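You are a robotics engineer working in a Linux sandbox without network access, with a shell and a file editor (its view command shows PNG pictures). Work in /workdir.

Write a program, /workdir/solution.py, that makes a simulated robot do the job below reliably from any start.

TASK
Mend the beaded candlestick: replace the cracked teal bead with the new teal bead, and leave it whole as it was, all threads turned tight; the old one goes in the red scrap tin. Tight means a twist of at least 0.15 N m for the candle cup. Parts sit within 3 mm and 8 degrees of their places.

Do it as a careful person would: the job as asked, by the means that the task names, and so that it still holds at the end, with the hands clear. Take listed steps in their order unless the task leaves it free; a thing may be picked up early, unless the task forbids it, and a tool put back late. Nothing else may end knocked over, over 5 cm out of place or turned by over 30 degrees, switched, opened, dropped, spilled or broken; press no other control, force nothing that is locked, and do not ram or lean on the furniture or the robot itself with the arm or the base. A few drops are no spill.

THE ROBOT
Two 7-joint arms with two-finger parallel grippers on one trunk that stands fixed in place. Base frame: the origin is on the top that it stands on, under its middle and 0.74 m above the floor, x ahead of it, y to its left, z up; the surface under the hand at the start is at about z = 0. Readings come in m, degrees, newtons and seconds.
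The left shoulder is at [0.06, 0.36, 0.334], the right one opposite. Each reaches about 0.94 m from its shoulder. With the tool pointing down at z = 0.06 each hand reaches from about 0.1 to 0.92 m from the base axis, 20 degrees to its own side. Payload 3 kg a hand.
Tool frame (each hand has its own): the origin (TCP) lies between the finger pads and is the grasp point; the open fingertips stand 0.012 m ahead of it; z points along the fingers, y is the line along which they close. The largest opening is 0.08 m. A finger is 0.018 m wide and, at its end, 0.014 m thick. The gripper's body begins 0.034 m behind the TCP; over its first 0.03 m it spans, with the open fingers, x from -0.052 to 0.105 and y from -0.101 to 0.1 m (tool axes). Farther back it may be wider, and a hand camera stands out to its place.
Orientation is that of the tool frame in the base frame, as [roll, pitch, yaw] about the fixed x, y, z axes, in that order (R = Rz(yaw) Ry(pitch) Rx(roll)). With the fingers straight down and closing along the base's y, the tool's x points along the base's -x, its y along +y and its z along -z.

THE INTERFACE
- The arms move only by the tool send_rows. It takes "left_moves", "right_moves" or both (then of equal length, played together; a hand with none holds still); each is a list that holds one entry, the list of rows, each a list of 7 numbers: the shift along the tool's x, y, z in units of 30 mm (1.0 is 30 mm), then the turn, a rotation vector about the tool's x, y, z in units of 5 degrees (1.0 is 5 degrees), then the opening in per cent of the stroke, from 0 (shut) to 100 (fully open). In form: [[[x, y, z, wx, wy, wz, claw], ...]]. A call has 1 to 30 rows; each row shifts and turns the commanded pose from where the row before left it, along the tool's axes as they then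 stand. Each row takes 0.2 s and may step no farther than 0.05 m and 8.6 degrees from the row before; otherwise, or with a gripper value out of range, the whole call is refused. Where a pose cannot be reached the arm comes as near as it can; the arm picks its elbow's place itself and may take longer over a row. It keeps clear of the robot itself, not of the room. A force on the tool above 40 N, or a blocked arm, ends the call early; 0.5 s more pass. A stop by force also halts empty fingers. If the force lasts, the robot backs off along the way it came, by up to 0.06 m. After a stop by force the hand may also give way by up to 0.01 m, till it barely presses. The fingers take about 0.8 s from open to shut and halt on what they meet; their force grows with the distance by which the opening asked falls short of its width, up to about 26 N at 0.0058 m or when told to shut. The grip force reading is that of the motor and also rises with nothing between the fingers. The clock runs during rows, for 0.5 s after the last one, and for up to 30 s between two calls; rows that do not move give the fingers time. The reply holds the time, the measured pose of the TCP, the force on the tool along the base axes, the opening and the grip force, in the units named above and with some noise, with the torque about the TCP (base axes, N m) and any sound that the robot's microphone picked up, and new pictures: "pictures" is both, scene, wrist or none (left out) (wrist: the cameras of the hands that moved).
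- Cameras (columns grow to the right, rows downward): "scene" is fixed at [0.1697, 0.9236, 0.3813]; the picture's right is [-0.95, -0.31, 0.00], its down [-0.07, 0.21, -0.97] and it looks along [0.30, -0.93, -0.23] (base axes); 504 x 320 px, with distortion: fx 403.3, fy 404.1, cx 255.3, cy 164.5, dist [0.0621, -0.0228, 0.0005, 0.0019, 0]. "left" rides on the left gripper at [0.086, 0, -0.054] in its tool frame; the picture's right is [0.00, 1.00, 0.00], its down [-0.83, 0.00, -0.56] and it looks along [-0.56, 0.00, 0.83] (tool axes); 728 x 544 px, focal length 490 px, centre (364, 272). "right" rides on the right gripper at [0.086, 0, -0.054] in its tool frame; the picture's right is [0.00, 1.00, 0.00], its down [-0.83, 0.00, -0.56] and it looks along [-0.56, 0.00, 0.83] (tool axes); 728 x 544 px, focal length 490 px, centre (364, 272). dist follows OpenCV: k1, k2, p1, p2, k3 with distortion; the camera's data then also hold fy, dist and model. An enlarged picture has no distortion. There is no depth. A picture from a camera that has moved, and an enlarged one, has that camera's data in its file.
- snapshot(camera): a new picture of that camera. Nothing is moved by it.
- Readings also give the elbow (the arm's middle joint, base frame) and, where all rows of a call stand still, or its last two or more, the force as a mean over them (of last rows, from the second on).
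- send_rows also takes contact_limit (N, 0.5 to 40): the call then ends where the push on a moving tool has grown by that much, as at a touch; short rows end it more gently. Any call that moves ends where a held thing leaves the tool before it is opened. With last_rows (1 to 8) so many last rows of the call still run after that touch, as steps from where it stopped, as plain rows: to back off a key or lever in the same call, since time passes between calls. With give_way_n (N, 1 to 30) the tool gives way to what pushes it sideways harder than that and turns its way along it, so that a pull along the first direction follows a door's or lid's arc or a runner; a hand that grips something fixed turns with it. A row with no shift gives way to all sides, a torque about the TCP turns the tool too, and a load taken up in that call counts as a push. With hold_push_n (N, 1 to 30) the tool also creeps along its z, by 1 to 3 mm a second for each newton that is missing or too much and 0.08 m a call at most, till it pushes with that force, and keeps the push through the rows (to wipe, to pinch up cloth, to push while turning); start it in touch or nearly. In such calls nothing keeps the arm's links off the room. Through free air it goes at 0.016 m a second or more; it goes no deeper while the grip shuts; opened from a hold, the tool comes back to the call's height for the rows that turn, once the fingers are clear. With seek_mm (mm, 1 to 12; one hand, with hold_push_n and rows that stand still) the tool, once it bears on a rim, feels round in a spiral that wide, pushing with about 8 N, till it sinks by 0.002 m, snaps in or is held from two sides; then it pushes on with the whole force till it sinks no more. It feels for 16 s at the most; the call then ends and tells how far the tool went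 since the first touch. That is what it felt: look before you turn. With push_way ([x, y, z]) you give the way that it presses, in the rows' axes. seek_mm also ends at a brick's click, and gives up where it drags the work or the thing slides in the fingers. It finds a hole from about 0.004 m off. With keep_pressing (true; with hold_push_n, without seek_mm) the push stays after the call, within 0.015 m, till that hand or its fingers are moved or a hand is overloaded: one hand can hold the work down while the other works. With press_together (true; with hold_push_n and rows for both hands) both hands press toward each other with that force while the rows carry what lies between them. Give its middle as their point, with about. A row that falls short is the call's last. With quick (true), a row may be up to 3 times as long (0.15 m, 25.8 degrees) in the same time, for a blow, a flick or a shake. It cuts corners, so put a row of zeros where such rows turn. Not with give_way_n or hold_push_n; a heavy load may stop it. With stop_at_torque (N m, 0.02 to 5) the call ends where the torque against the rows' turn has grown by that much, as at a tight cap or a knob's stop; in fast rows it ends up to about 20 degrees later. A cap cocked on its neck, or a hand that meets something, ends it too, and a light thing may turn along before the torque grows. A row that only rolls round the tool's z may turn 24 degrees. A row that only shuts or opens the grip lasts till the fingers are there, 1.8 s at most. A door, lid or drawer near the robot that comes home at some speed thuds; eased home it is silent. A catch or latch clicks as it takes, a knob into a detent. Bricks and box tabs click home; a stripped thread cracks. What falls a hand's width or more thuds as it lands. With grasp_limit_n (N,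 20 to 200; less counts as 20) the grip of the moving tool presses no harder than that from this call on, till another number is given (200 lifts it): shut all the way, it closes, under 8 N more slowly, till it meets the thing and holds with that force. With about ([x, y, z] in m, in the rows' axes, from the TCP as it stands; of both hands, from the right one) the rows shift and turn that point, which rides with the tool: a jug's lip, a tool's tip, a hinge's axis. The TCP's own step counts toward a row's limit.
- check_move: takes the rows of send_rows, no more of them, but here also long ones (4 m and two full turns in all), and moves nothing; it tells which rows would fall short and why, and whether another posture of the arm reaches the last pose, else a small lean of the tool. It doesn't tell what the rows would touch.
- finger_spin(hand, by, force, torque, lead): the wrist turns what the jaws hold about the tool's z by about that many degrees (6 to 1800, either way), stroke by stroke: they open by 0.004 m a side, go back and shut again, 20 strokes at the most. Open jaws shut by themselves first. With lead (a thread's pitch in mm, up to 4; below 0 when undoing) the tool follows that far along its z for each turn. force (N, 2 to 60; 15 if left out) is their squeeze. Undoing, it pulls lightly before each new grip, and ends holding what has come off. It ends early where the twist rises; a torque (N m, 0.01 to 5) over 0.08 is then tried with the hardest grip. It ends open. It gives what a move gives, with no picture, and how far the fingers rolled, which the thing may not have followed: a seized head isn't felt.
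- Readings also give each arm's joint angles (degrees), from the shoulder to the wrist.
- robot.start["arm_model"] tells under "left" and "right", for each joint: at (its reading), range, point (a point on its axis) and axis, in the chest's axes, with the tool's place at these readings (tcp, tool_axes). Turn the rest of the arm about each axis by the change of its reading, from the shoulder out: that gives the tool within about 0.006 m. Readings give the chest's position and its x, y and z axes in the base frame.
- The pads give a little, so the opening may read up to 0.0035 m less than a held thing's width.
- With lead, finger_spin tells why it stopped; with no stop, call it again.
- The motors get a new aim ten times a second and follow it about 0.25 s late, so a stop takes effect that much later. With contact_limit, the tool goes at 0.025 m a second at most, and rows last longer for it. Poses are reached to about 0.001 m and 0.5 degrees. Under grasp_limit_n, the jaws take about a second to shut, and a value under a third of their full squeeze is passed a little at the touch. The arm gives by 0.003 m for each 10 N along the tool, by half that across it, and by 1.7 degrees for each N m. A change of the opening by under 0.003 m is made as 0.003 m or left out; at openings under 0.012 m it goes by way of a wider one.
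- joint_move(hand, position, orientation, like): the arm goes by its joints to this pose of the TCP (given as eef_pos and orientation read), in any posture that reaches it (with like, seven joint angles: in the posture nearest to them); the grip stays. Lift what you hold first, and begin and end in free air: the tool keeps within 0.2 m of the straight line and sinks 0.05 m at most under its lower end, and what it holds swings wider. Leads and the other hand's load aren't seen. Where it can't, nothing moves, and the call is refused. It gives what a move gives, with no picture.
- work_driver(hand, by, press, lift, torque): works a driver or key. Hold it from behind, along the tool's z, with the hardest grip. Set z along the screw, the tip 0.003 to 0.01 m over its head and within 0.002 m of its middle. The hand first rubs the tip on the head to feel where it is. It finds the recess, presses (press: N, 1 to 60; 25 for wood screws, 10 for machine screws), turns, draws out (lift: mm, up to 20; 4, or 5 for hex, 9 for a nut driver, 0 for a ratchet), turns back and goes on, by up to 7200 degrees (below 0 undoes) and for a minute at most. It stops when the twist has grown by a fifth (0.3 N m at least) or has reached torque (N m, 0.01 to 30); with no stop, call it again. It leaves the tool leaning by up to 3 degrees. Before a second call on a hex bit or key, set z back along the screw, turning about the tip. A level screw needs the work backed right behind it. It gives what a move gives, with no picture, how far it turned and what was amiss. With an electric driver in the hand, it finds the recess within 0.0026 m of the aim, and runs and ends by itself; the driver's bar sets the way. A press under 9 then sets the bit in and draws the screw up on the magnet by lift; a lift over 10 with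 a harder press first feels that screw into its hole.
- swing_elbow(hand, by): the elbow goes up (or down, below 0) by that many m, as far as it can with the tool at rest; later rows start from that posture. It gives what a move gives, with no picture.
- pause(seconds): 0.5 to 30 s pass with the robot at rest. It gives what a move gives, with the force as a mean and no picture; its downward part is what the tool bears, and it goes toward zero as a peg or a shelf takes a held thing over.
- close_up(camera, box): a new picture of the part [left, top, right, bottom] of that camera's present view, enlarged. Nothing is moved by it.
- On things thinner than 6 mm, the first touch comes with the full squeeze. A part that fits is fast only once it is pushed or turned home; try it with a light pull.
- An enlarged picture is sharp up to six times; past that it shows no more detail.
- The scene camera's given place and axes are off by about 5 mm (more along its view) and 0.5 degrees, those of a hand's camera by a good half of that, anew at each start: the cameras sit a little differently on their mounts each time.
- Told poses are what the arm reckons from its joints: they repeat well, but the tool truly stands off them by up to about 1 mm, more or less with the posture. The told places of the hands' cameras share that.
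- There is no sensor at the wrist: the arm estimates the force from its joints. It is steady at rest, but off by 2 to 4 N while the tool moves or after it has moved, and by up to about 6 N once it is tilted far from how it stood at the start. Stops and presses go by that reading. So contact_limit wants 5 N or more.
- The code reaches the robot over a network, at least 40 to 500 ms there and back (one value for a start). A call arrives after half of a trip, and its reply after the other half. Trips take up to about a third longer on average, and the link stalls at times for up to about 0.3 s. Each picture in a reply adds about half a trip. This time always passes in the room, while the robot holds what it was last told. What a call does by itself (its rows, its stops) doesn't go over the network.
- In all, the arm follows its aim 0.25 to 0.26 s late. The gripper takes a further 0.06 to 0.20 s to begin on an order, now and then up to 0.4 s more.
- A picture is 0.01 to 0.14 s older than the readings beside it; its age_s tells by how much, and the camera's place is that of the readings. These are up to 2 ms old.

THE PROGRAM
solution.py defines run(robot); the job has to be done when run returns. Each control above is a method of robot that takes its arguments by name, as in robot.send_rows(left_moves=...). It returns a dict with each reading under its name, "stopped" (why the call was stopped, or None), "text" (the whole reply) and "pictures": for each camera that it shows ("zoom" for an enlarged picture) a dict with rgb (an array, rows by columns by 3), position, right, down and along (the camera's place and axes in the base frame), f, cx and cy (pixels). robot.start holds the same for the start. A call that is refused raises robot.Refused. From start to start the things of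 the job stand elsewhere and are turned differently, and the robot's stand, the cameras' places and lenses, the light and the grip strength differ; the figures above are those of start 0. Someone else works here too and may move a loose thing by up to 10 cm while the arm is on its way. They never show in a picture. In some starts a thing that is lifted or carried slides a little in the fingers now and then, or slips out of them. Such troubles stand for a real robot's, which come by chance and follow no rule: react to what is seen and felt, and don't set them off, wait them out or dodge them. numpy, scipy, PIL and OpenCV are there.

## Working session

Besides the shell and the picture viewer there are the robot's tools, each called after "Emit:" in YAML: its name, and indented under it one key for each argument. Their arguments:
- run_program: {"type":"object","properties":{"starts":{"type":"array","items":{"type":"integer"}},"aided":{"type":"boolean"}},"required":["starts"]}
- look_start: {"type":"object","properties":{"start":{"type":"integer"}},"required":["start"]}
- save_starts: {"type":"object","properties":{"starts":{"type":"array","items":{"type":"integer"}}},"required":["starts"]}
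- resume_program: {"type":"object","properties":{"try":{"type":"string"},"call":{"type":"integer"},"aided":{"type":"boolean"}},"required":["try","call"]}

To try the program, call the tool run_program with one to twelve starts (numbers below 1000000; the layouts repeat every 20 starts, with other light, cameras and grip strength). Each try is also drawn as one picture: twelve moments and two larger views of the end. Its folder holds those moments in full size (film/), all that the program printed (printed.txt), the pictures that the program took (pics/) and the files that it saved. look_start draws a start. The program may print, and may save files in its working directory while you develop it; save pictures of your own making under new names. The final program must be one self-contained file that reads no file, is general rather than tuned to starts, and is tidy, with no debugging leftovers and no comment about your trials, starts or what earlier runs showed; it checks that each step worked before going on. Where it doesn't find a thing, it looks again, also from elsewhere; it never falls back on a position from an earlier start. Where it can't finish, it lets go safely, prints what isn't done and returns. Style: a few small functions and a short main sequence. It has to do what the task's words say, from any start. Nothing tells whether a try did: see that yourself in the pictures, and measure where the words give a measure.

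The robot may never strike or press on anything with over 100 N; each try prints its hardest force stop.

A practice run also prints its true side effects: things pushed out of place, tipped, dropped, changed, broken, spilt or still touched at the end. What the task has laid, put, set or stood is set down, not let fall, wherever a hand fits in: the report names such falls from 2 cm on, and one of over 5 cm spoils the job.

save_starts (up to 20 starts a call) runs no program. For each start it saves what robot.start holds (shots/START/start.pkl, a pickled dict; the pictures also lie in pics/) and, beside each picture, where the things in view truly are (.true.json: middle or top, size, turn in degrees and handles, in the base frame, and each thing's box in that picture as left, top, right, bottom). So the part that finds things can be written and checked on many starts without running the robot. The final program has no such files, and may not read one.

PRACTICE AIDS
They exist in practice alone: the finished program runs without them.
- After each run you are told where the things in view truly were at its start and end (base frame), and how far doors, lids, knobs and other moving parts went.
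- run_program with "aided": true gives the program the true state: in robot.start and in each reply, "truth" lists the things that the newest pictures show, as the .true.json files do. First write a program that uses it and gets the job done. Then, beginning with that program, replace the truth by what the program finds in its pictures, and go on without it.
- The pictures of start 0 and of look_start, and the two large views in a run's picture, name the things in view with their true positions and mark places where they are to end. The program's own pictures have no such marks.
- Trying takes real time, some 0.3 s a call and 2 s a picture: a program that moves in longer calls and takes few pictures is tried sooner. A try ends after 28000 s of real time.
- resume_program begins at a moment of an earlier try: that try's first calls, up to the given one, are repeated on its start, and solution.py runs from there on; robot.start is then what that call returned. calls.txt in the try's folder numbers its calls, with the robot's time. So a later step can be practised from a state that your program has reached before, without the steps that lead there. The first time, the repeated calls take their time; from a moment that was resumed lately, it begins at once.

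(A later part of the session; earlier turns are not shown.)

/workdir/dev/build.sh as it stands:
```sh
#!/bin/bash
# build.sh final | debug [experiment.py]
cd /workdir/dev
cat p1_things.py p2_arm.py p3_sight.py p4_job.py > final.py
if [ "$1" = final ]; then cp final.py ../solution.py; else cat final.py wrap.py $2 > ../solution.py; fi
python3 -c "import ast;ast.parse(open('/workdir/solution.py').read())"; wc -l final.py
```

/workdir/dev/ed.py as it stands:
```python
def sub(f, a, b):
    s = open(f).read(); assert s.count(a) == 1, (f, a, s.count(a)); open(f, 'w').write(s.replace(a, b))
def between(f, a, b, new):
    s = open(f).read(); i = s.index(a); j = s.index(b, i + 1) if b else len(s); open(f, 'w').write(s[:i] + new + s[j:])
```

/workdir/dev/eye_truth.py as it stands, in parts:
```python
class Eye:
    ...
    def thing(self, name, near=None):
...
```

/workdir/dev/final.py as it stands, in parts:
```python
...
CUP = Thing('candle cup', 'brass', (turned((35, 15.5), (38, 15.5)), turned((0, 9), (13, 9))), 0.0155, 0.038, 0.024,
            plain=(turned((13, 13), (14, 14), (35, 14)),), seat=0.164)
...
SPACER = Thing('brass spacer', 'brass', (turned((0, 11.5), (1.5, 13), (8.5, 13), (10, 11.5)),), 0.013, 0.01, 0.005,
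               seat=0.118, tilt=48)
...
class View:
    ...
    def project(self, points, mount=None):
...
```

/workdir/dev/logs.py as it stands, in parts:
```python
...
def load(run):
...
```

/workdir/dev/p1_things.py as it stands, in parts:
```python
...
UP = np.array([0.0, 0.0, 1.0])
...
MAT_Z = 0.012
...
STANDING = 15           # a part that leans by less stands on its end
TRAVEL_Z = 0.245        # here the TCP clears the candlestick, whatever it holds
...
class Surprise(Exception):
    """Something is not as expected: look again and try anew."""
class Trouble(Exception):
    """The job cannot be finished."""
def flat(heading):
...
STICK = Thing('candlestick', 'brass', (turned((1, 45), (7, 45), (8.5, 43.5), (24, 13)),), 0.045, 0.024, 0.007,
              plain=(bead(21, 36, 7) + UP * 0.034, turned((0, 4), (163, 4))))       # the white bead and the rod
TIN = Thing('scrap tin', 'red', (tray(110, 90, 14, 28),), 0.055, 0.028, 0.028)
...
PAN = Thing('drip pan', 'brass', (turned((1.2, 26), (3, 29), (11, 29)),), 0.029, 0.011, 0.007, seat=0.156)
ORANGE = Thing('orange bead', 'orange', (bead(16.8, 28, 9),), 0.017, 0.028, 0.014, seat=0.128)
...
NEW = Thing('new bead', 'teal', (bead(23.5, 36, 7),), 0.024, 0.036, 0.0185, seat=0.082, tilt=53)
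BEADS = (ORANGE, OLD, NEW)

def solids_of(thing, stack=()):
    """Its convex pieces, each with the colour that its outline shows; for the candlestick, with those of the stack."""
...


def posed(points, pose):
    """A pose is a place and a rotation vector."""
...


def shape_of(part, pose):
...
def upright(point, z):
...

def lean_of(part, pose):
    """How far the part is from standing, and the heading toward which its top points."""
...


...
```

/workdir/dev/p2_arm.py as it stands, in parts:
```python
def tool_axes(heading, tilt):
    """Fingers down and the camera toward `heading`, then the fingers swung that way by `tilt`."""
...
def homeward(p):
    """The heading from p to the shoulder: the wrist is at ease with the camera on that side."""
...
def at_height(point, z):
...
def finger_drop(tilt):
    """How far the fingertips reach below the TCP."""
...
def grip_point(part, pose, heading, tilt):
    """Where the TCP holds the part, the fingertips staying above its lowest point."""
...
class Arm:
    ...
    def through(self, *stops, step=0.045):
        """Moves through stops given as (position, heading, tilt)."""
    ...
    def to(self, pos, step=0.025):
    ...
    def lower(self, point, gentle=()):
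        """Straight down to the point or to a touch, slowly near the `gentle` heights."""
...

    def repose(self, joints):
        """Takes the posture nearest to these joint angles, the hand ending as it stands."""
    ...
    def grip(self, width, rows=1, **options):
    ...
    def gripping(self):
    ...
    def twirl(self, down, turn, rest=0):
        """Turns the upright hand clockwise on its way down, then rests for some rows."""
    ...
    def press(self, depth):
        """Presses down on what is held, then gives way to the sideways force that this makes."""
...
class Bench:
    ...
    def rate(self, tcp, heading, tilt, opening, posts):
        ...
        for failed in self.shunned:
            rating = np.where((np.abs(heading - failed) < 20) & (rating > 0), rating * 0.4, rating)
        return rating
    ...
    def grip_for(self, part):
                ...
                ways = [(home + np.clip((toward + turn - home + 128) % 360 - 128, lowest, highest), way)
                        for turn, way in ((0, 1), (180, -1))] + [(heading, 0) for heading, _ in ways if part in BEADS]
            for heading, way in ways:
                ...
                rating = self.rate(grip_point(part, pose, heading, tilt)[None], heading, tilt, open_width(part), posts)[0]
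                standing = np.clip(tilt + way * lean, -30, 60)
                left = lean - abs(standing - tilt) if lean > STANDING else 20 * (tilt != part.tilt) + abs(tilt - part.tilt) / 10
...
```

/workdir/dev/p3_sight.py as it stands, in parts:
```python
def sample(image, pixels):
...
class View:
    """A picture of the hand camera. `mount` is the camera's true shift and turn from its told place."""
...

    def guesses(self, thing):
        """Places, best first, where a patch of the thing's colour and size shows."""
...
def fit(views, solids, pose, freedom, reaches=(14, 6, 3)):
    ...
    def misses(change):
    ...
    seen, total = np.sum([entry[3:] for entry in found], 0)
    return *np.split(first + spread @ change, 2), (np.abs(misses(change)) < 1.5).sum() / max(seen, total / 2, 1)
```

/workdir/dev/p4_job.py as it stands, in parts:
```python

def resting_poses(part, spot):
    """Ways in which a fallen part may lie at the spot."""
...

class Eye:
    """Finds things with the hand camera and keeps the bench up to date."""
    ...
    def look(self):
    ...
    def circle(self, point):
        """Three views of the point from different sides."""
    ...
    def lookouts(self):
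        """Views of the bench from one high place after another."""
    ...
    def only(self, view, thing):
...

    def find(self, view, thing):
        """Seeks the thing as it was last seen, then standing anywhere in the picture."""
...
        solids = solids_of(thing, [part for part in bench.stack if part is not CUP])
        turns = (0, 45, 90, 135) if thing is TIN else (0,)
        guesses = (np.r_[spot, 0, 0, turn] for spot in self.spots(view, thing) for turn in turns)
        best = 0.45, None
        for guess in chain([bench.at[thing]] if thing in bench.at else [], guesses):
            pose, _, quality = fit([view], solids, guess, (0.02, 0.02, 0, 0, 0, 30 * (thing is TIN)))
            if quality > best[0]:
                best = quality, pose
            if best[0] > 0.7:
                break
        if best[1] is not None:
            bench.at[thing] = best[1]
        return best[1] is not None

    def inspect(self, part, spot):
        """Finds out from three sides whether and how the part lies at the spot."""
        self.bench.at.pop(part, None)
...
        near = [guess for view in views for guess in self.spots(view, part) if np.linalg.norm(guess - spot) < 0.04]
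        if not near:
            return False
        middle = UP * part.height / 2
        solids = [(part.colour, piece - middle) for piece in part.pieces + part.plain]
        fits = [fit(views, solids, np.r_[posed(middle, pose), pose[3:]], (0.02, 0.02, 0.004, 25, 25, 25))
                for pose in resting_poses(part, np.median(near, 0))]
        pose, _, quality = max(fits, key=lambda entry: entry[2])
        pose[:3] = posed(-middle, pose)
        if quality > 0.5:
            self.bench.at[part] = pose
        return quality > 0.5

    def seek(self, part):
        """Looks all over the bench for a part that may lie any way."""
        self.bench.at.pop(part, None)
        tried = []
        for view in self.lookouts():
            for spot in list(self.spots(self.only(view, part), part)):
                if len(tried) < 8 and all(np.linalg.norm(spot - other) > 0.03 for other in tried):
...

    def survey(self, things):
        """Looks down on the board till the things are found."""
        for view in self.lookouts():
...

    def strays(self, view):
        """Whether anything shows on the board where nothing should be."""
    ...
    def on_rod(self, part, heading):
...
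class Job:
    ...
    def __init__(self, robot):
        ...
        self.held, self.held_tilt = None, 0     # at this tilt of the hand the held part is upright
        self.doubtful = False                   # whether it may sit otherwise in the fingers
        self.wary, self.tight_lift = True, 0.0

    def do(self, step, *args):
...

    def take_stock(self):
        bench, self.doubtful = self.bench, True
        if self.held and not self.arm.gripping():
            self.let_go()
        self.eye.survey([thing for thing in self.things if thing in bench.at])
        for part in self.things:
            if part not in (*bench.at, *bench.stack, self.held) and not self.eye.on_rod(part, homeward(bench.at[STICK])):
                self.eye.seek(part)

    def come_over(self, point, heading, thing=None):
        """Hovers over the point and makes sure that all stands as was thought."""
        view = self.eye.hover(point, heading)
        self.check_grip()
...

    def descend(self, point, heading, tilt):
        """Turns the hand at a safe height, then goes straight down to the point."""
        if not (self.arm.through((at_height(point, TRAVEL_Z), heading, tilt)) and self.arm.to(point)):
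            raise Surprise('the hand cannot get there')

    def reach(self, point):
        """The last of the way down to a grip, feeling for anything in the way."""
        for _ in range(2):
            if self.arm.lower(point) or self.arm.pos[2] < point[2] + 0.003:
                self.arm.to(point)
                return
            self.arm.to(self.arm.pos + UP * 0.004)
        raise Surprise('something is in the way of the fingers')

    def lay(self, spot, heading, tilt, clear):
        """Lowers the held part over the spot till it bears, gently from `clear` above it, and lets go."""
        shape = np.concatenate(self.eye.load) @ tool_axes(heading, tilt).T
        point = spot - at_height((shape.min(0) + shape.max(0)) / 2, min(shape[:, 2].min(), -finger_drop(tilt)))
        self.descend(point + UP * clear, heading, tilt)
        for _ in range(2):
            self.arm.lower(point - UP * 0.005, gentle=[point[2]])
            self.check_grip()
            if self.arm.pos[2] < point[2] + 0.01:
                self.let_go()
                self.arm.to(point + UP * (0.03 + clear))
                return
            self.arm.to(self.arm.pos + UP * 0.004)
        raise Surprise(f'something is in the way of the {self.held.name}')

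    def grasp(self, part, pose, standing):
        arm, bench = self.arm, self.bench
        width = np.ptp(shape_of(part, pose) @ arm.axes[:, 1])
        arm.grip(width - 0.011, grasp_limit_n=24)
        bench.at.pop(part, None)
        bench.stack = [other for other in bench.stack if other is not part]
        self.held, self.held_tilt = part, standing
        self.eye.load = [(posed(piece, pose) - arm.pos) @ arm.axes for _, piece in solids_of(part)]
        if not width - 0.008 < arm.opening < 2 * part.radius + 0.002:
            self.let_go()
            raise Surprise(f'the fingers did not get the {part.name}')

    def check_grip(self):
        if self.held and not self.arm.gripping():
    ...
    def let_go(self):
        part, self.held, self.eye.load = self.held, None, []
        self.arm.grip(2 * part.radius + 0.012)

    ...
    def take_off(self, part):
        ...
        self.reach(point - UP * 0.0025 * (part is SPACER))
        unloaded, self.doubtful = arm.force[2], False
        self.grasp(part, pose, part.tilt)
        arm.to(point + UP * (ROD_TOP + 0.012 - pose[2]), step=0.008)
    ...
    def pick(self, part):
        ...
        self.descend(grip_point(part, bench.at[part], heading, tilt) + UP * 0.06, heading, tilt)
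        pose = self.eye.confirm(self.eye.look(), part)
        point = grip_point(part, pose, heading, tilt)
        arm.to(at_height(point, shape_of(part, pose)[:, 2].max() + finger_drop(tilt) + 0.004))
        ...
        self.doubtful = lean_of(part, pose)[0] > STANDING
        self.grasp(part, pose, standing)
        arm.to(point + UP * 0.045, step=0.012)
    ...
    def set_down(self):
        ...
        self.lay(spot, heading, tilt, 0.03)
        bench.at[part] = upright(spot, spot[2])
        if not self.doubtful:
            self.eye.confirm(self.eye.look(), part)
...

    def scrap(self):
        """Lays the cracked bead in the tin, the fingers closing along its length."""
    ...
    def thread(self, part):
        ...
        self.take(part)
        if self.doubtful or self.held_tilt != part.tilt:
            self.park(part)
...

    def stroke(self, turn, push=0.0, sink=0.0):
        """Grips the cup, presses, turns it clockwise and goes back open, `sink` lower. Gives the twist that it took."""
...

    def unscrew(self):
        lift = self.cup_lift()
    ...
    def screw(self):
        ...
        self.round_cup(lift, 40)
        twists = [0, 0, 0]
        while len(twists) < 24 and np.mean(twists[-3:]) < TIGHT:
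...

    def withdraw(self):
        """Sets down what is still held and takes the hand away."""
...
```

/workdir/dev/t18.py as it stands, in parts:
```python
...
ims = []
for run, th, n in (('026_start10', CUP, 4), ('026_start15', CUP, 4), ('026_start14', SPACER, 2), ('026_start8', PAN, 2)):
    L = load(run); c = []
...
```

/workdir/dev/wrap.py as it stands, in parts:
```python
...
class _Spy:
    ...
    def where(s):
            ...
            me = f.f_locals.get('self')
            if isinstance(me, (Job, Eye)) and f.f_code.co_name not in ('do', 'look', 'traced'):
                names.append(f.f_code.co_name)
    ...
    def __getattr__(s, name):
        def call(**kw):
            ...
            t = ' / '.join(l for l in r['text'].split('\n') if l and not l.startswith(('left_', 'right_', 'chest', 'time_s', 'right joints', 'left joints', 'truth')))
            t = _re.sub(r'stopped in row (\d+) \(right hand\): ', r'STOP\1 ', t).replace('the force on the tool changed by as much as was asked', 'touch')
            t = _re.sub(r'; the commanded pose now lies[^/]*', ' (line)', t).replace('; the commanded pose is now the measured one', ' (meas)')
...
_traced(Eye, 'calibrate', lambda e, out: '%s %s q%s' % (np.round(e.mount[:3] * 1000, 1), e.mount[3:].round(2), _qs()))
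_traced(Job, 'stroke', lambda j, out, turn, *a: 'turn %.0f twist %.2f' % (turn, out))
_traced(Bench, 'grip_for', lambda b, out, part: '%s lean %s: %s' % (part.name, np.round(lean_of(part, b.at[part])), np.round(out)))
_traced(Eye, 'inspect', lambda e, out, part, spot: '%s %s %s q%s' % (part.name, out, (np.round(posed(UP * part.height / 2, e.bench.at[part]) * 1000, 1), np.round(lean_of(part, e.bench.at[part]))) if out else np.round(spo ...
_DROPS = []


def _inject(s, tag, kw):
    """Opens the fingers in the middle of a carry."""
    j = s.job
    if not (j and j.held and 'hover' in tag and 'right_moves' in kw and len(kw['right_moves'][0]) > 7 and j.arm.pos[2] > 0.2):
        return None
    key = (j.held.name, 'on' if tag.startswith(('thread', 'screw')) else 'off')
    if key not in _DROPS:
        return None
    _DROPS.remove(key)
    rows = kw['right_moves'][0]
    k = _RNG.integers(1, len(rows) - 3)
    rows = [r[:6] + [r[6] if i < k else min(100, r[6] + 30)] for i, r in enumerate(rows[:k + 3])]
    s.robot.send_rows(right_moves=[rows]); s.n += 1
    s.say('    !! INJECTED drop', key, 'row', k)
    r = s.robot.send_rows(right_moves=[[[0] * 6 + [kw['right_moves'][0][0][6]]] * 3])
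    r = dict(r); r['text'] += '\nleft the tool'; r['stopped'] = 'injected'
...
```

View /tmp/a.png

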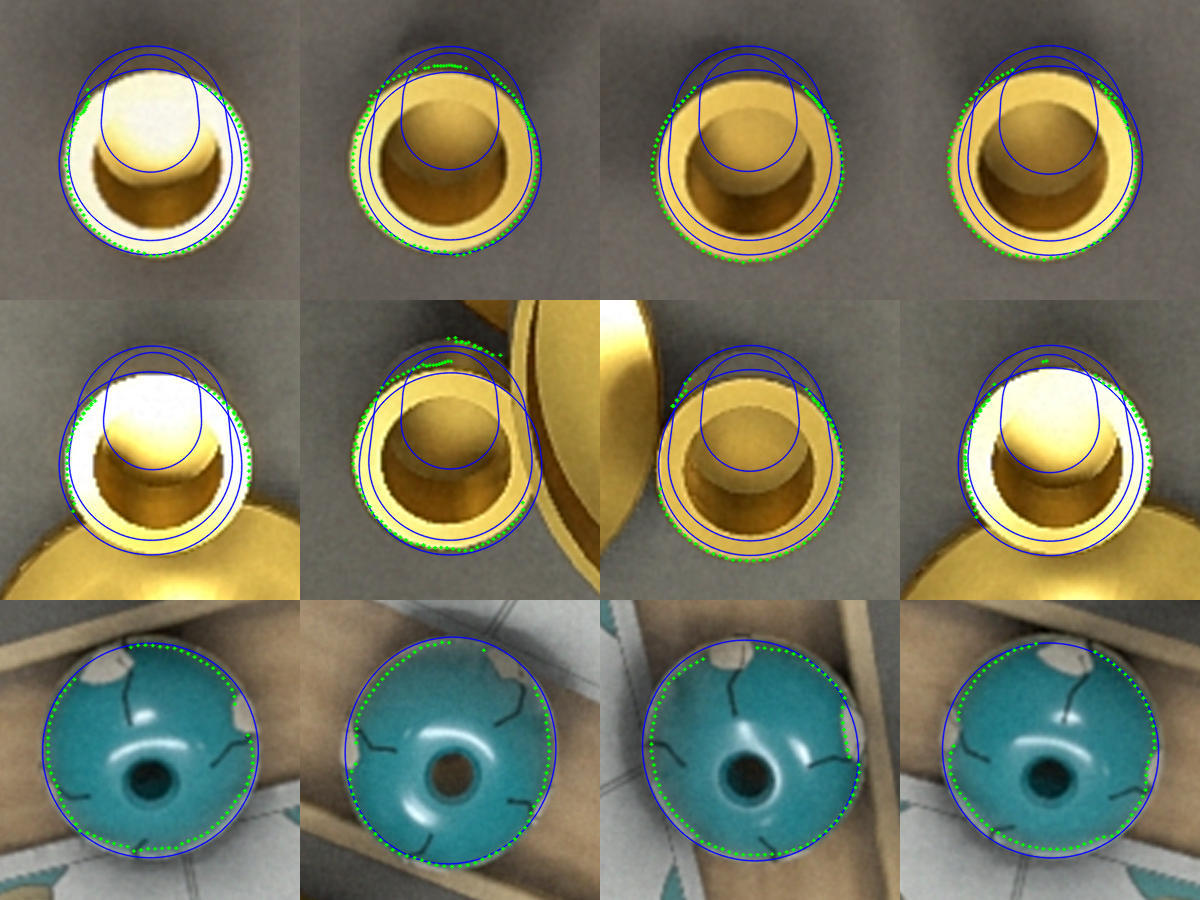

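```bash
cd /workdir/dev; cat > t24.py <<'EOF'
from vt import *
ims=[]
def crop(v, c, half=0.04, size=200):
    p = v.project(c); r = np.linalg.norm(v.project(c + half*np.array(v.picture['right'])) - p)
    z = size/(2*r); M = np.float32([[z,0,size/2-z*p[0]],[0,z,size/2-z*p[1]]])
    a = cv2.warpAffine(v.picture['rgb'][..., ::-1].copy(), M, (size,size), flags=cv2.INTER_CUBIC)
    return a, M
for run, part in (('026_start10', CUP), ('026_start15', CUP), ('026_start14', SPACER)):
    L = load(run); row=[]; row2=[]; seen=set()
    for i,e in enumerate(L):
        t = truth(e, part)
        if t is None or t[4] < 30 or e['held'] == part.name: continue
        key = (tuple(np.round(e['pos'],1)), round(e['heading']/30), round(e['tilt']/10))
        if key in seen: continue
        seen.add(key); v = mk(e); a, M = crop(v, t[:3]); print(run, i, t, key)
        row.append(a); row2.append(cv2.warpAffine(np.uint8(v.tint[part.colour]/0.6*255), M, (200,200))[...,None].repeat(3,2))
    row=(row+[row[0]*0]*6)[:6]; row2=(row2+[row[0]*0]*6)[:6]
    ims += [np.concatenate(row,1), np.concatenate(row2,1)]
cv2.imwrite('/tmp/a.png', np.concatenate(ims,0))
EOF
python3 t24.py | cut -c1-60
```

```text
026_start10 9 [ 0.256  0.17   0.027 32.    90.   ] ((np.floa
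026_start10 10 [ 0.256  0.17   0.027 32.    90.   ] ((np.flo
026_start10 12 [ 0.256  0.17   0.027 32.    90.   ] ((np.flo
026_start10 13 [ 0.256  0.17   0.027 32.    90.   ] ((np.flo
026_start10 14 [ 0.256  0.17   0.027 32.    90.   ] ((np.flo
026_start10 16 [ 0.256  0.17   0.027 32.    90.   ] ((np.flo
026_start10 17 [ 0.256  0.17   0.027 32.    90.   ] ((np.flo
026_start10 18 [ 0.256  0.17   0.027 32.    90.   ] ((np.flo
026_start10 19 [ 0.256  0.17   0.027 32.    90.   ] ((np.flo
026_start10 20 [ 0.256  0.17   0.027 32.    90.   ] ((np.flo
026_start10 21 [ 0.256  0.17   0.027 32.    90.   ] ((np.flo
026_start10 22 [ 0.256  0.17   0.027 32.    90.   ] ((np.flo
026_start10 23 [ 0.256  0.17   0.027 32.    90.   ] ((np.flo
026_start10 24 [ 0.256  0.17   0.027 32.    90.   ] ((np.flo
026_start10 31 [ 0.256  0.17   0.027 32.    90.   ] ((np.flo
026_start10 32 [ 0.256  0.17   0.027 32.    90.   ] ((np.flo
026_start10 33 [ 0.256  0.17   0.027 32.    90.   ] ((np.flo
026_start10 34 [ 0.256  0.17   0.027 32.    90.   ] ((np.flo
026_start10 35 [ 0.256  0.17   0.027 32.    90.   ] ((np.flo
026_start10 50 [ 0.256  0.17   0.027 32.    90.   ] ((np.flo
026_start15 9 [   0.392    0.107    0.027 -109.      90.   ]
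026_start15 10 [   0.392    0.107    0.027 -109.      90.   
026_start15 12 [   0.392    0.107    0.027 -109.      90.   
026_start15 13 [   0.392    0.107    0.027 -109.      90.   
026_start15 14 [   0.392    0.107    0.027 -109.      90.   
026_start15 19 [   0.392    0.107    0.027 -109.      90.   
026_start15 20 [   0.392    0.107    0.027 -109.      90.   
026_start15 22 [   0.392    0.107    0.027 -109.      90.   
026_start15 23 [   0.392    0.107    0.027 -109.      90.   
026_start15 25 [   0.392    0.107    0.027 -109.      90.   
026_start15 26 [   0.392    0.107    0.027 -109.      90.   
026_start15 27 [   0.392    0.107    0.027 -109.      90.   
026_start15 28 [   0.392    0.107    0.027 -109.      90.   
026_start15 29 [   0.392    0.107    0.027 -109.      90.   
026_start15 30 [   0.392    0.107    0.027 -109.      90.   
026_start15 31 [   0.392    0.107    0.027 -109.      90.   
026_start15 32 [   0.392    0.107    0.027 -109.      90.   
026_start15 47 [   0.392    0.107    0.027 -109.      90.   
026_start15 49 [   0.392    0.107    0.027 -109.      90.   
026_start15 50 [   0.392    0.107    0.027 -109.      90.   
026_start15 51 [   0.392    0.107    0.027 -109.      90.   
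026_start14 29 [   0.242    0.129    0.025 -129.      90.   
026_start14 30 [   0.242    0.129    0.025 -129.      90.   
026_start14 32 [   0.242    0.129    0.025 -129.      90.   
026_start14 33 [   0.242    0.129    0.025 -129.      90.   
026_start14 34 [   0.242    0.129    0.025 -129.      90.   
026_start14 35 [   0.242    0.129    0.025 -129.      90.   
```

View /tmp/a.png

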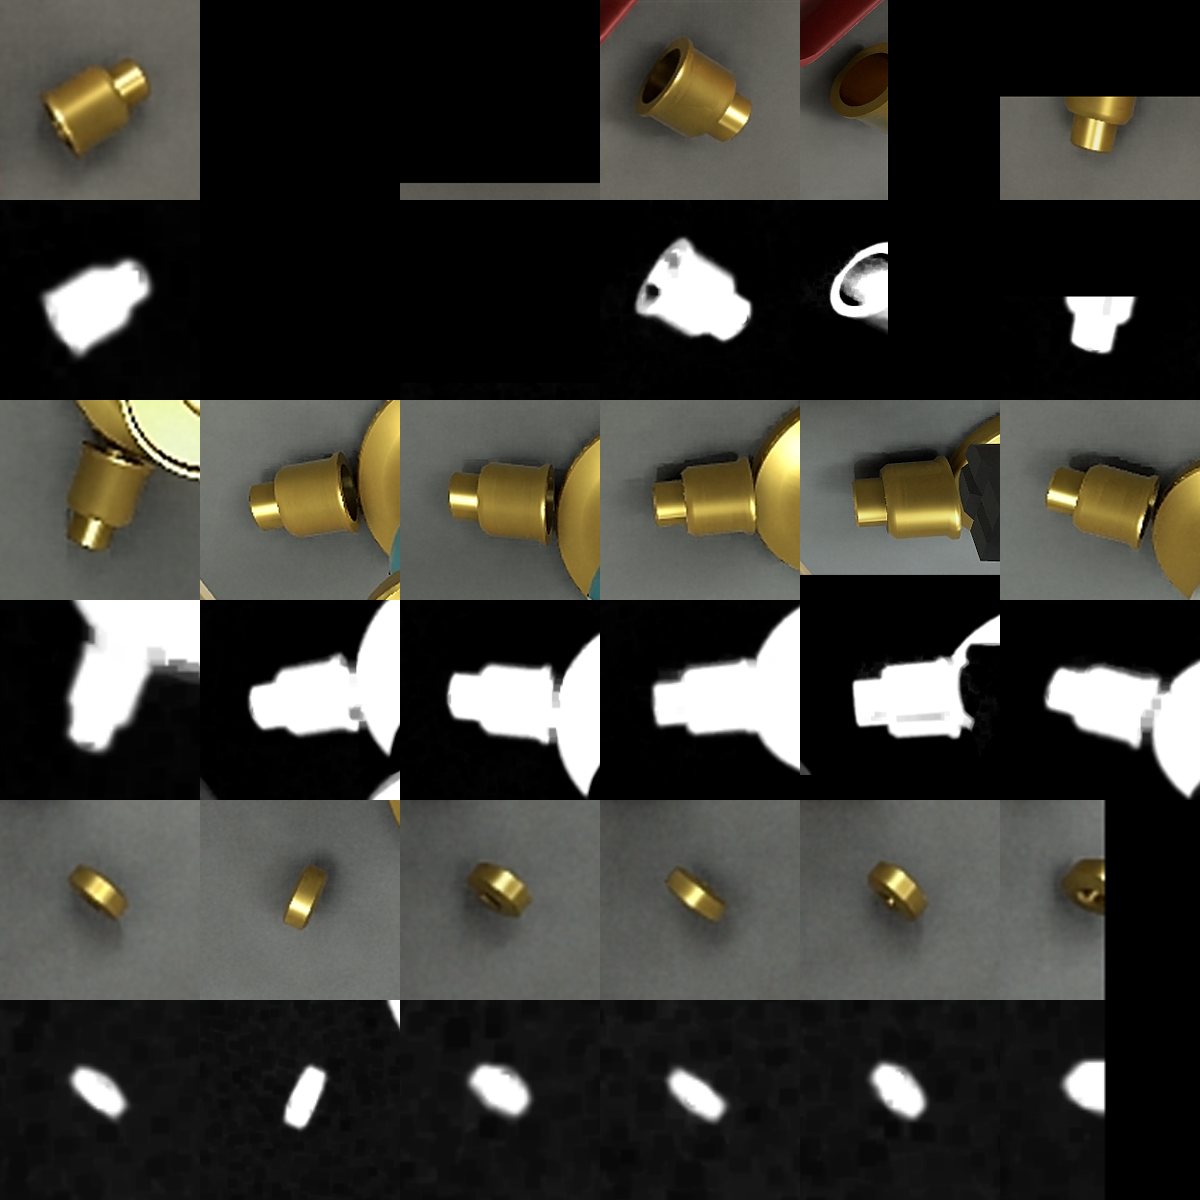

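```bash
cd /workdir/dev; python3 - <<'EOF'
from ed import *
f='p1_things.py'
between(f, 'def solids_of', 'def posed', '''def solids_of(thing, stack=(), fallen=False):
    """Its convex pieces, each with the colour that its outline shows; for the candlestick, with those of the stack."""
    solids = [(thing.colour, piece) for piece in thing.pieces]
    solids += [(thing.colour if fallen else None, piece) for piece in thing.plain]      # upright walls mirror the mat
    if thing is STICK:
        solids += [(colour, piece + UP * (part.seat - MAT_Z)) for part in stack for colour, piece in solids_of(part)]
    return solids


''')
sub(f, '''def lean_of(part, pose):''', '''def leaning(part, lean, toward=0):
    """The pose in which the part leans so, with its middle at the origin."""
    pose = np.r_[0, 0, 0, flat(toward + 90) * lean]
    return np.r_[posed(-UP * part.height / 2, pose), pose[3:]]


def lean_of(part, pose):''')
f='p2_arm.py'
sub(f, '''            rating = np.where((np.abs(heading - failed) < 20) & (rating > 0), rating * 0.4, rating)''',
 '''            rating = np.where(np.abs(heading - failed) < 20, np.minimum(0.4 * rating, rating) - 0.002, rating)''')
sub(f, "+ [(heading, 0) for heading, _ in ways if part in BEADS]", "+ ways")
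sub(f, "np.clip(tilt + way * lean, -30, 60)", "np.clip(tilt + way * lean, -27, 60)")
f='p3_sight.py'
sub(f, '''    return *np.split(first + spread @ change, 2), (np.abs(misses(change)) < 1.5).sum() / max(seen, total / 2, 1)''',
'''    slack = 3 if solids[0][0] == 'teal' else 1.5        # the glaze pales toward its outline
    return *np.split(first + spread @ change, 2), (np.abs(misses(change)) < slack).sum() / max(seen, total / 2, 1)


def resting_pose(views, part, spot):
    """Tries the ways in which the part can lie at the spot. Gives the best pose and its quality."""
    fits = []
    for lean in {CUP: (0, 90, 180), PAN: (0, 35)}.get(part, (0, 90)):
        pose = leaning(part, lean)
        solids = [(colour, posed(cloud, pose)) for colour, cloud in solids_of(part, fallen=lean > 0)]
        middle = spot - UP * shape_of(part, pose)[:, 2].min()
        for toward in range(0, 360 if part in (CUP, PAN) else 180, 45) if lean % 180 else [0]:
            found, _, quality = fit(views, solids, np.r_[middle, 0, 0, toward], (0.02, 0.02, 0.002, 0, 0, 30))
            fits.append((quality - 0.1 * (lean > 0), lean, found[5], found[:3]))
    quality, lean, toward, middle = max(fits, key=lambda entry: entry[0])
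    if part in (ORANGE, NEW):       # their outline hardly shows a lean, but their dark hole does
        ways = np.array([(lean, toward) for lean in range(0, 66, 4) for toward in np.arange(0, 360, 240 / (lean + 0.1))])
        holes = np.array([middle - leaning(part, *way)[:3] for way in ways])
        dark = np.mean([view.darkness(holes) for view in views], 0)
        lean, toward = ways[np.argmax(dark)] if dark.max() > 0.25 else max(fits[1:], key=lambda entry: entry[0])[1:3]
    return leaning(part, lean, toward) + np.r_[middle, 0, 0, 0], quality''')
sub(f, '''    def guesses(self, thing):''', '''    def darkness(self, points):
        """How much darker than their surroundings the points look."""
        light = np.log(np.float32(self.picture['rgb'].max(2)) + 8)
        spots = cv2.GaussianBlur(light, (0, 0), 10) - cv2.GaussianBlur(light, (0, 0), 3)
        return sample(spots * self.clear, self.project(points)[None])[0]

    def guesses(self, thing):''')
f='p4_job.py'
between(f, 'def resting_poses', 'class Eye', '')
between(f, '    def find(self, view, thing):', '    def seek(', '''    def find(self, view, thing):
        """Seeks the thing as it was last seen, then standing anywhere in the picture."""
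        bench, view = self.bench, self.only(view, thing)
        last = [bench.at[thing]] if thing in bench.at else []
        fallen = any(lean_of(thing, pose)[0] > STANDING for pose in last)
        solids = solids_of(thing, [part for part in bench.stack if part is not CUP], fallen)
        turns = (0, 45, 90, 135) if thing is TIN else (0,)
        guesses = (np.r_[spot, 0, 0, turn] for spot in self.spots(view, thing) for turn in turns)
        best = 0.45, None
        for guess in last if fallen else chain(last, guesses):
            pose, _, quality = fit([view], solids, guess, (0.02, 0.02, 0, 0, 0, 30 * (thing is TIN)))
            if quality > best[0]:
                best = quality, pose
            if best[0] > 0.7:
                break
        if best[1] is not None:
            bench.at[thing] = best[1]
        return best[1] is not None

    def still_there(self, view, thing, within):
        """Takes the thing's exact place from the view; a part that has moved is given up as lost."""
        last = self.bench.at[thing]
        there = self.find(view, thing) and np.linalg.norm((self.bench.at[thing] - last)[:2]) < within
        if not there and thing not in (STICK, TIN):
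            del self.bench.at[thing]
        return there

    def confirm(self, view, thing):
        if not self.still_there(view, thing, 0.02):
            raise Surprise(f'the {thing.name} is not where it was')
        return self.bench.at[thing]

    def survey(self, things=(STICK, TIN)):
        """Looks down on the board till the things are found, and checks the others."""
        others = [part for part in self.bench.at if part not in things]
        for view in self.lookouts():
            things = [thing for thing in things if not self.find(view, thing)]
            if not things:
                return [part for part in others if not self.still_there(view, part, 0.008)]
        raise Trouble('cannot find the ' + ' and the '.join(thing.name for thing in things))

    def inspect(self, part, spot):
        """Finds out from three sides whether and how the part lies at the spot."""
        views = [self.only(view, part) for view in self.circle(spot)]
        near = [guess for view in views for guess in self.spots(view, part) if np.linalg.norm(guess - spot) < 0.04]
        if near:
            pose, quality = resting_pose(views, part, min(near, key=lambda guess: np.linalg.norm(guess - np.median(near, 0))))
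            if quality > 0.45:
                self.bench.at[part] = pose
        return part in self.bench.at

''')
sub(f, '''        self.bench.at.pop(part, None)
        tried = []''', '''        tried = []''')
between(f, '''    def survey(self, things):
        """Looks down on the board till the things are found."""''', '    def strays(', '')
sub(f, "                return [part for part in others if not self.still_there(view, part, 0.008)]\n", "                for part in others:\n                    self.still_there(view, part, 0.008)\n                return\n")
sub(f, "def still_there(self, view, thing, within):", "def still_there(self, view, thing, leeway):")
sub(f, "[:2]) < within\n", "[:2]) < leeway\n")
sub(f, '''        self.doubtful = False                   # whether it may sit otherwise in the fingers
''', '''        self.unsure = set()                     # parts that may not be upright, or may have slid in the fingers
''')
between(f, '    def take_stock(self):', '    def come_over', '''    def take_stock(self):
        bench = self.bench
        if self.held and not self.arm.gripping():
            self.let_go()
        self.eye.survey()
        for part in [part for part in self.things if part not in (*bench.at, *bench.stack)]:
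            self.unsure.add(part)
            may_be_on = all(other.seat < part.seat for other in bench.stack)
            if part is not self.held and not (may_be_on and self.eye.on_rod(part, homeward(bench.at[STICK]))):
                self.eye.seek(part)

''')
between(f, '    def descend(self, point, heading, tilt):', '    def check_grip', '''    def descend(self, point, heading, tilt):
        """Turns the hand at a safe height, then goes straight down to the point."""
        if not self.arm.through((at_height(point, TRAVEL_Z), heading, tilt)):
            raise Surprise('the hand cannot get there')
        self.reach(point)

    def reach(self, point, leeway=0.003, gentle=()):
        """Down to the point, feeling for anything in the way; a touch within the leeway will do."""
        if self.arm.sink(point, gentle) > point[2] + leeway:
            raise Surprise('something is in the way of the hand')
        self.arm.to(at_height(point, max(point[2], self.arm.pos[2] - 0.0005)))

    def lay(self, spot, heading, tilt, clear):
        """Lowers the held part over the spot till it bears, and lets go."""
        shape = np.concatenate(self.eye.load) @ tool_axes(heading, tilt).T
        point = spot - at_height((shape.min(0) + shape.max(0)) / 2, min(shape[:, 2].min(), -finger_drop(tilt)))
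        self.descend(point + UP * clear, heading, tilt)
        early = self.arm.sink(point - UP * 0.005, [point[2]]) - point[2]
        self.check_grip()
        if early > 0.02:
            raise Surprise(f'something is in the way of the {self.held.name}')
        if early > 0.006:
            self.unsure.add(self.held)
        self.let_go()
        self.arm.to(point + UP * (0.03 + clear))

    def grasp(self, part, pose, standing):
        arm, bench = self.arm, self.bench
        widths = np.ptp(shape_of(part, pose) @ arm.axes[:, 1]), 2 * part.radius
        arm.grip(min(widths) - 0.011, grasp_limit_n=24)
        bench.at.pop(part, None)
        bench.stack = [other for other in bench.stack if other is not part]
        self.held, self.held_tilt = part, standing
        self.eye.load = [(posed(piece, pose) - arm.pos) @ arm.axes for _, piece in solids_of(part)]
        if not min(widths) - 0.008 < arm.opening < max(widths) + 0.002:
            self.let_go()
            raise Surprise(f'the fingers did not get the {part.name}')

''')
sub(f, '''        part, self.held, self.eye.load = self.held, None, []
        self.arm.grip(2 * part.radius + 0.012)''', '''        part, self.held, self.eye.load = self.held, None, []
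        self.arm.grip(max(2 * part.radius, self.arm.opening) + 0.012)''')
sub(f, "        unloaded, self.doubtful = arm.force[2], False\n", "        unloaded = arm.force[2]\n")
between(f, "        pose = self.eye.confirm(self.eye.look(), part)\n", "        self.grasp(part, pose, standing)", '''        pose = bench.at[part] if part in self.unsure else self.eye.confirm(self.eye.look(), part)
        point = grip_point(part, pose, heading, tilt)
        self.reach(at_height(point, shape_of(part, pose)[:, 2].max() + finger_drop(tilt) + 0.004))
        self.reach(point, 0.006 if part in self.unsure else 0.003, [point[2]])
''')
between(f, "        bench.at[part] = upright(spot, spot[2])\n", "    def scrap", '''        if part not in self.unsure:
            bench.at[part] = upright(spot, spot[2])
            self.eye.confirm(self.eye.look(), part)
        elif not self.eye.inspect(part, spot):
            raise Surprise(f'the {part.name} did not stay where it was put')
        elif lean_of(part, bench.at[part])[0] < STANDING:
            self.unsure.remove(part)

    def park(self, part):
        """Stands the part upright on the mat; one that has fallen over may take several grips."""
        for _ in range(4):
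            self.take(part)
            self.set_down()
            if part not in self.unsure:
                return
        raise Surprise(f'the {part.name} does not stand')

''')
sub(f, "if self.doubtful or self.held_tilt != part.tilt:", "if part in self.unsure or self.held_tilt != part.tilt:")
sub('p2_arm.py', '''    def repose(self, joints):''', '''    def sink(self, point, gentle=()):
        """As lower, but an early touch has to be felt twice. Gives the height reached."""
        if not self.lower(point, gentle) and self.pos[2] > point[2] + 0.008:
            self.to(self.pos + UP * 0.004)
            self.lower(point, gentle)
        return self.pos[2]

    def repose(self, joints):''')
sub('wrap.py', "_DROPS = []\n", '''_DROPS = []
_plain_set_down = Job.set_down


def _set_down(self):
    key = (self.held.name, 'tip')
    if key in _DROPS:
        _DROPS.remove(key)
        t = self.held_tilt
        self.held_tilt = _RNG.choice([60, 60, 40]) if t < 20 else _RNG.choice([-27, -27, 10])
        if _RNG.random() < 0.75:
            self.unsure.add(self.held)
        _SPY.say('    !! INJECTED tip', key, t, '->', self.held_tilt, self.held in self.unsure)
    _plain_set_down(self)


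Job.set_down = _set_down
''')
sub('wrap.py', "'look', 'traced')", "'look', 'traced', '_set_down')")
sub('wrap.py', "t = _re.sub(r'stopped in row", "t = _re.sub(r'stops so far: \\d+, the hardest at \\d+ N( / )?', '', t)\n            t = _re.sub(r'stopped in row")
EOF
sed -n '/def reach/,/def grasp/p' p4_job.py | head -5; cat > t25.py <<'EOF'
from vt import *
import re
rows=[]
runs = sys.argv[1:]
for run in sorted(sum([glob.glob('/workdir/runs/'+r) for r in runs], [])):
    run = run.split('/')[-1]; L = load(run); i = 0
    while i < len(L):
        e = L[i]
        if 'inspect' not in e['tag']: i += 1; continue
        part = [p for n,p in ALL.items() if e['tag'].endswith(n)][0]
        es = L[i:i+3]; i += 3
        t = truth(es[-1], part)
        if t is None or np.linalg.norm(t[:2]-e['pos'][:2]) > 0.07: print(run, i-3, part.name, 'not there'); continue
        eye = eye_of(es[-1]); eye.bench.at.pop(part, None)
        views = [eye.only(mk(e), part) for e in es]
        near = [g for v in views for g in eye.spots(v, part) if np.linalg.norm((g - t[:3])[:2]) < 0.04]
        if not near: print(run, i-3, part.name, 'no guess'); continue
        Q=[]; plain=fit
        def fit(*a, **k):
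            o=plain(*a, **k); Q.append(int(100*o[2])); return o
        pd = View.darkness; D=[]
        def dk(s, p):
            o = pd(s,p); D.append(o); return o
        View.darkness = dk
        t0=time.time(); pose, q = resting_pose(views, part, min(near, key=lambda g: np.linalg.norm(g - np.median(near, 0)))); fit=plain; View.darkness=pd
        print(run, i-3, part.name, 'true tilt %d' % t[4], 'err', np.round((posed(UP*part.height/2, pose)-t[:3])*1000).astype(int), 'lean', np.round(lean_of(part, pose)).astype(int), 'q%.2f'%q, Q, 'dark %.2f' % np.mean(D,0).max() if D else '', '%.1fs'%(time.time()-t0))
EOF
python3 t25.py '027_*'
```

```text
    def reach(self, point, leeway=0.003, gentle=()):
        """Down to the point, feeling for anything in the way; a touch within the leeway will do."""
        if self.arm.sink(point, gentle) > point[2] + leeway:
            raise Surprise('something is in the way of the hand')
        self.arm.to(at_height(point, max(point[2], self.arm.pos[2] - 0.0005)))
027_start0 21 brass spacer true tilt 180 err [ 0 -1  1] lean [0 0] q1.00 []  0.4s
027_start0 32 cracked bead true tilt 44 err [-2  0 -2] lean [0 0] q0.77 []  0.4s
027_start1 36 orange bead true tilt 0 err [0 0 0] lean [0 0] q1.00 [] dark 0.82 0.4s
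027_start1 48 drip pan true tilt 12 err [ 0  2 -3] lean [0 0] q0.77 []  0.9s
027_start17 12 candle cup true tilt 0 err [-1  0  1] lean [0 0] q0.79 []  1.7s
027_start17 29 brass spacer true tilt 0 err [-1  0  0] lean [0 0] q0.97 []  0.7s
027_start17 40 cracked bead true tilt 0 err [-1  0  1] lean [0 0] q0.87 []  0.6s
027_start2 24 cracked bead true tilt 0 err [0 1 2] lean [0 0] q0.89 []  0.4s
027_start2 52 candle cup true tilt 0 err [0 1 1] lean [0 0] q0.85 []  1.7s
027_start3 32 brass spacer true tilt 180 err [-1  1  0] lean [0 0] q0.91 []  0.4s
027_start4 12 candle cup true tilt 0 err [0 1 0] lean [0 0] q0.81 []  3.0s
027_start4 18 candle cup true tilt 0 err [0 1 0] lean [0 0] q0.88 []  1.5s
027_start4 28 orange bead true tilt 0 err [0 1 0] lean [   4 -126] q0.98 [] dark 0.82 0.4s
027_start4 54 brass spacer true tilt 180 err [0 1 0] lean [0 0] q1.00 []  0.3s
027_start5 15 drip pan true tilt 0 err [ 0  0 -2] lean [0 0] q0.70 []  1.0s
027_start5 47 new bead not there
027_start7 21 brass spacer true tilt 180 err [2 0 0] lean [0 0] q1.00 []  0.4s
027_start8 21 brass spacer true tilt 0 err [1 2 0] lean [0 0] q0.99 []  0.8s
027_start8 47 brass spacer true tilt 180 err [1 2 0] lean [0 0] q0.95 []  0.8s
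```

```bash
cd /workdir/dev; python3 - <<'EOF'
from ed import *
sub('p2_arm.py', '''    def sink(self, point, gentle=()):
        """As lower, but an early touch has to be felt twice. Gives the height reached."""
        if not self.lower(point, gentle) and self.pos[2] > point[2] + 0.008:''', '''    def sink(self, point, leeway, gentle):
        """As lower, but a touch above the leeway has to be felt twice. Gives the height reached."""
        if not self.lower(point, gentle) and self.pos[2] > point[2] + leeway:''')
f='p4_job.py'
sub(f, "self.arm.sink(point, gentle)", "self.arm.sink(point, leeway, gentle)")
sub(f, "self.arm.sink(point - UP * 0.005, [point[2]])", "self.arm.sink(point - UP * 0.005, 0.011, [point[2]])")
between(f, "    def stroke(", "    def unscrew", '''    def stroke(self, turn, push=0.0, sink=0.0, squeeze=200):
        """Grips the cup, presses, turns it clockwise and goes back open, `sink` lower.

        Gives the twist that it took, and how far the fingers slid down the cup.
        """
        arm = self.arm
        arm.grip(0, grasp_limit_n=squeeze)
        end = arm.pos - UP * sink
        went = abs(arm.opening - 2 * CUP.radius + 0.002) < 0.004 and (not push or arm.press(push))
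        pressed = arm.pos[2]
        went = went and arm.twirl(max(sink, 0), turn, rest=2)
        loaded, slid = arm.twist, pressed - arm.pos[2]
        arm.grip(0.042, rows=3)
        twist = loaded - arm.twist
        if not (went and arm.twirl(min(sink, 0) - push, -turn) and (not push or arm.to(end))):
            raise Surprise('the cup cannot be turned')
        return twist, slid

''')
between(f, "        twists = [0, 0, 0]", "    def withdraw", '''        signs = []
        while len(signs) < 24 and sum(signs[-4:]) < 3:
            twist, slid = self.stroke(25, push=0.008, squeeze=26)
            signs.append(twist > 0.2 or slid > 0.001)
        if sum(signs[-4:]) < 3 or self.cup_lift() > 0.001:
            raise Surprise('the cup is not tight')

''')
sub('wrap.py', "'turn %.0f twist %.2f' % (turn, out))", "'turn %.0f twist %.2f slid %.1f' % (turn, out[0], out[1] * 1000))")
EOF
cat > x7.py <<'EOF'


def _PLAN(rng):
    import os
    n = int(os.getcwd().split('start')[-1])
    tips = [(CUP.name, 'tip'), (ORANGE.name, 'tip'), (SPACER.name, 'tip'), (NEW.name, 'tip')]
    keys = [(p.name, way) for p in (CUP, PAN, ORANGE, SPACER) for way in ('off', 'on')]
    return [tips[n % 4], tips[(n + 1 + n // 4 % 2) % 4], keys[n % 8]]
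EOF
./build.sh debug x7.py
```

```text
1070 final.py
```

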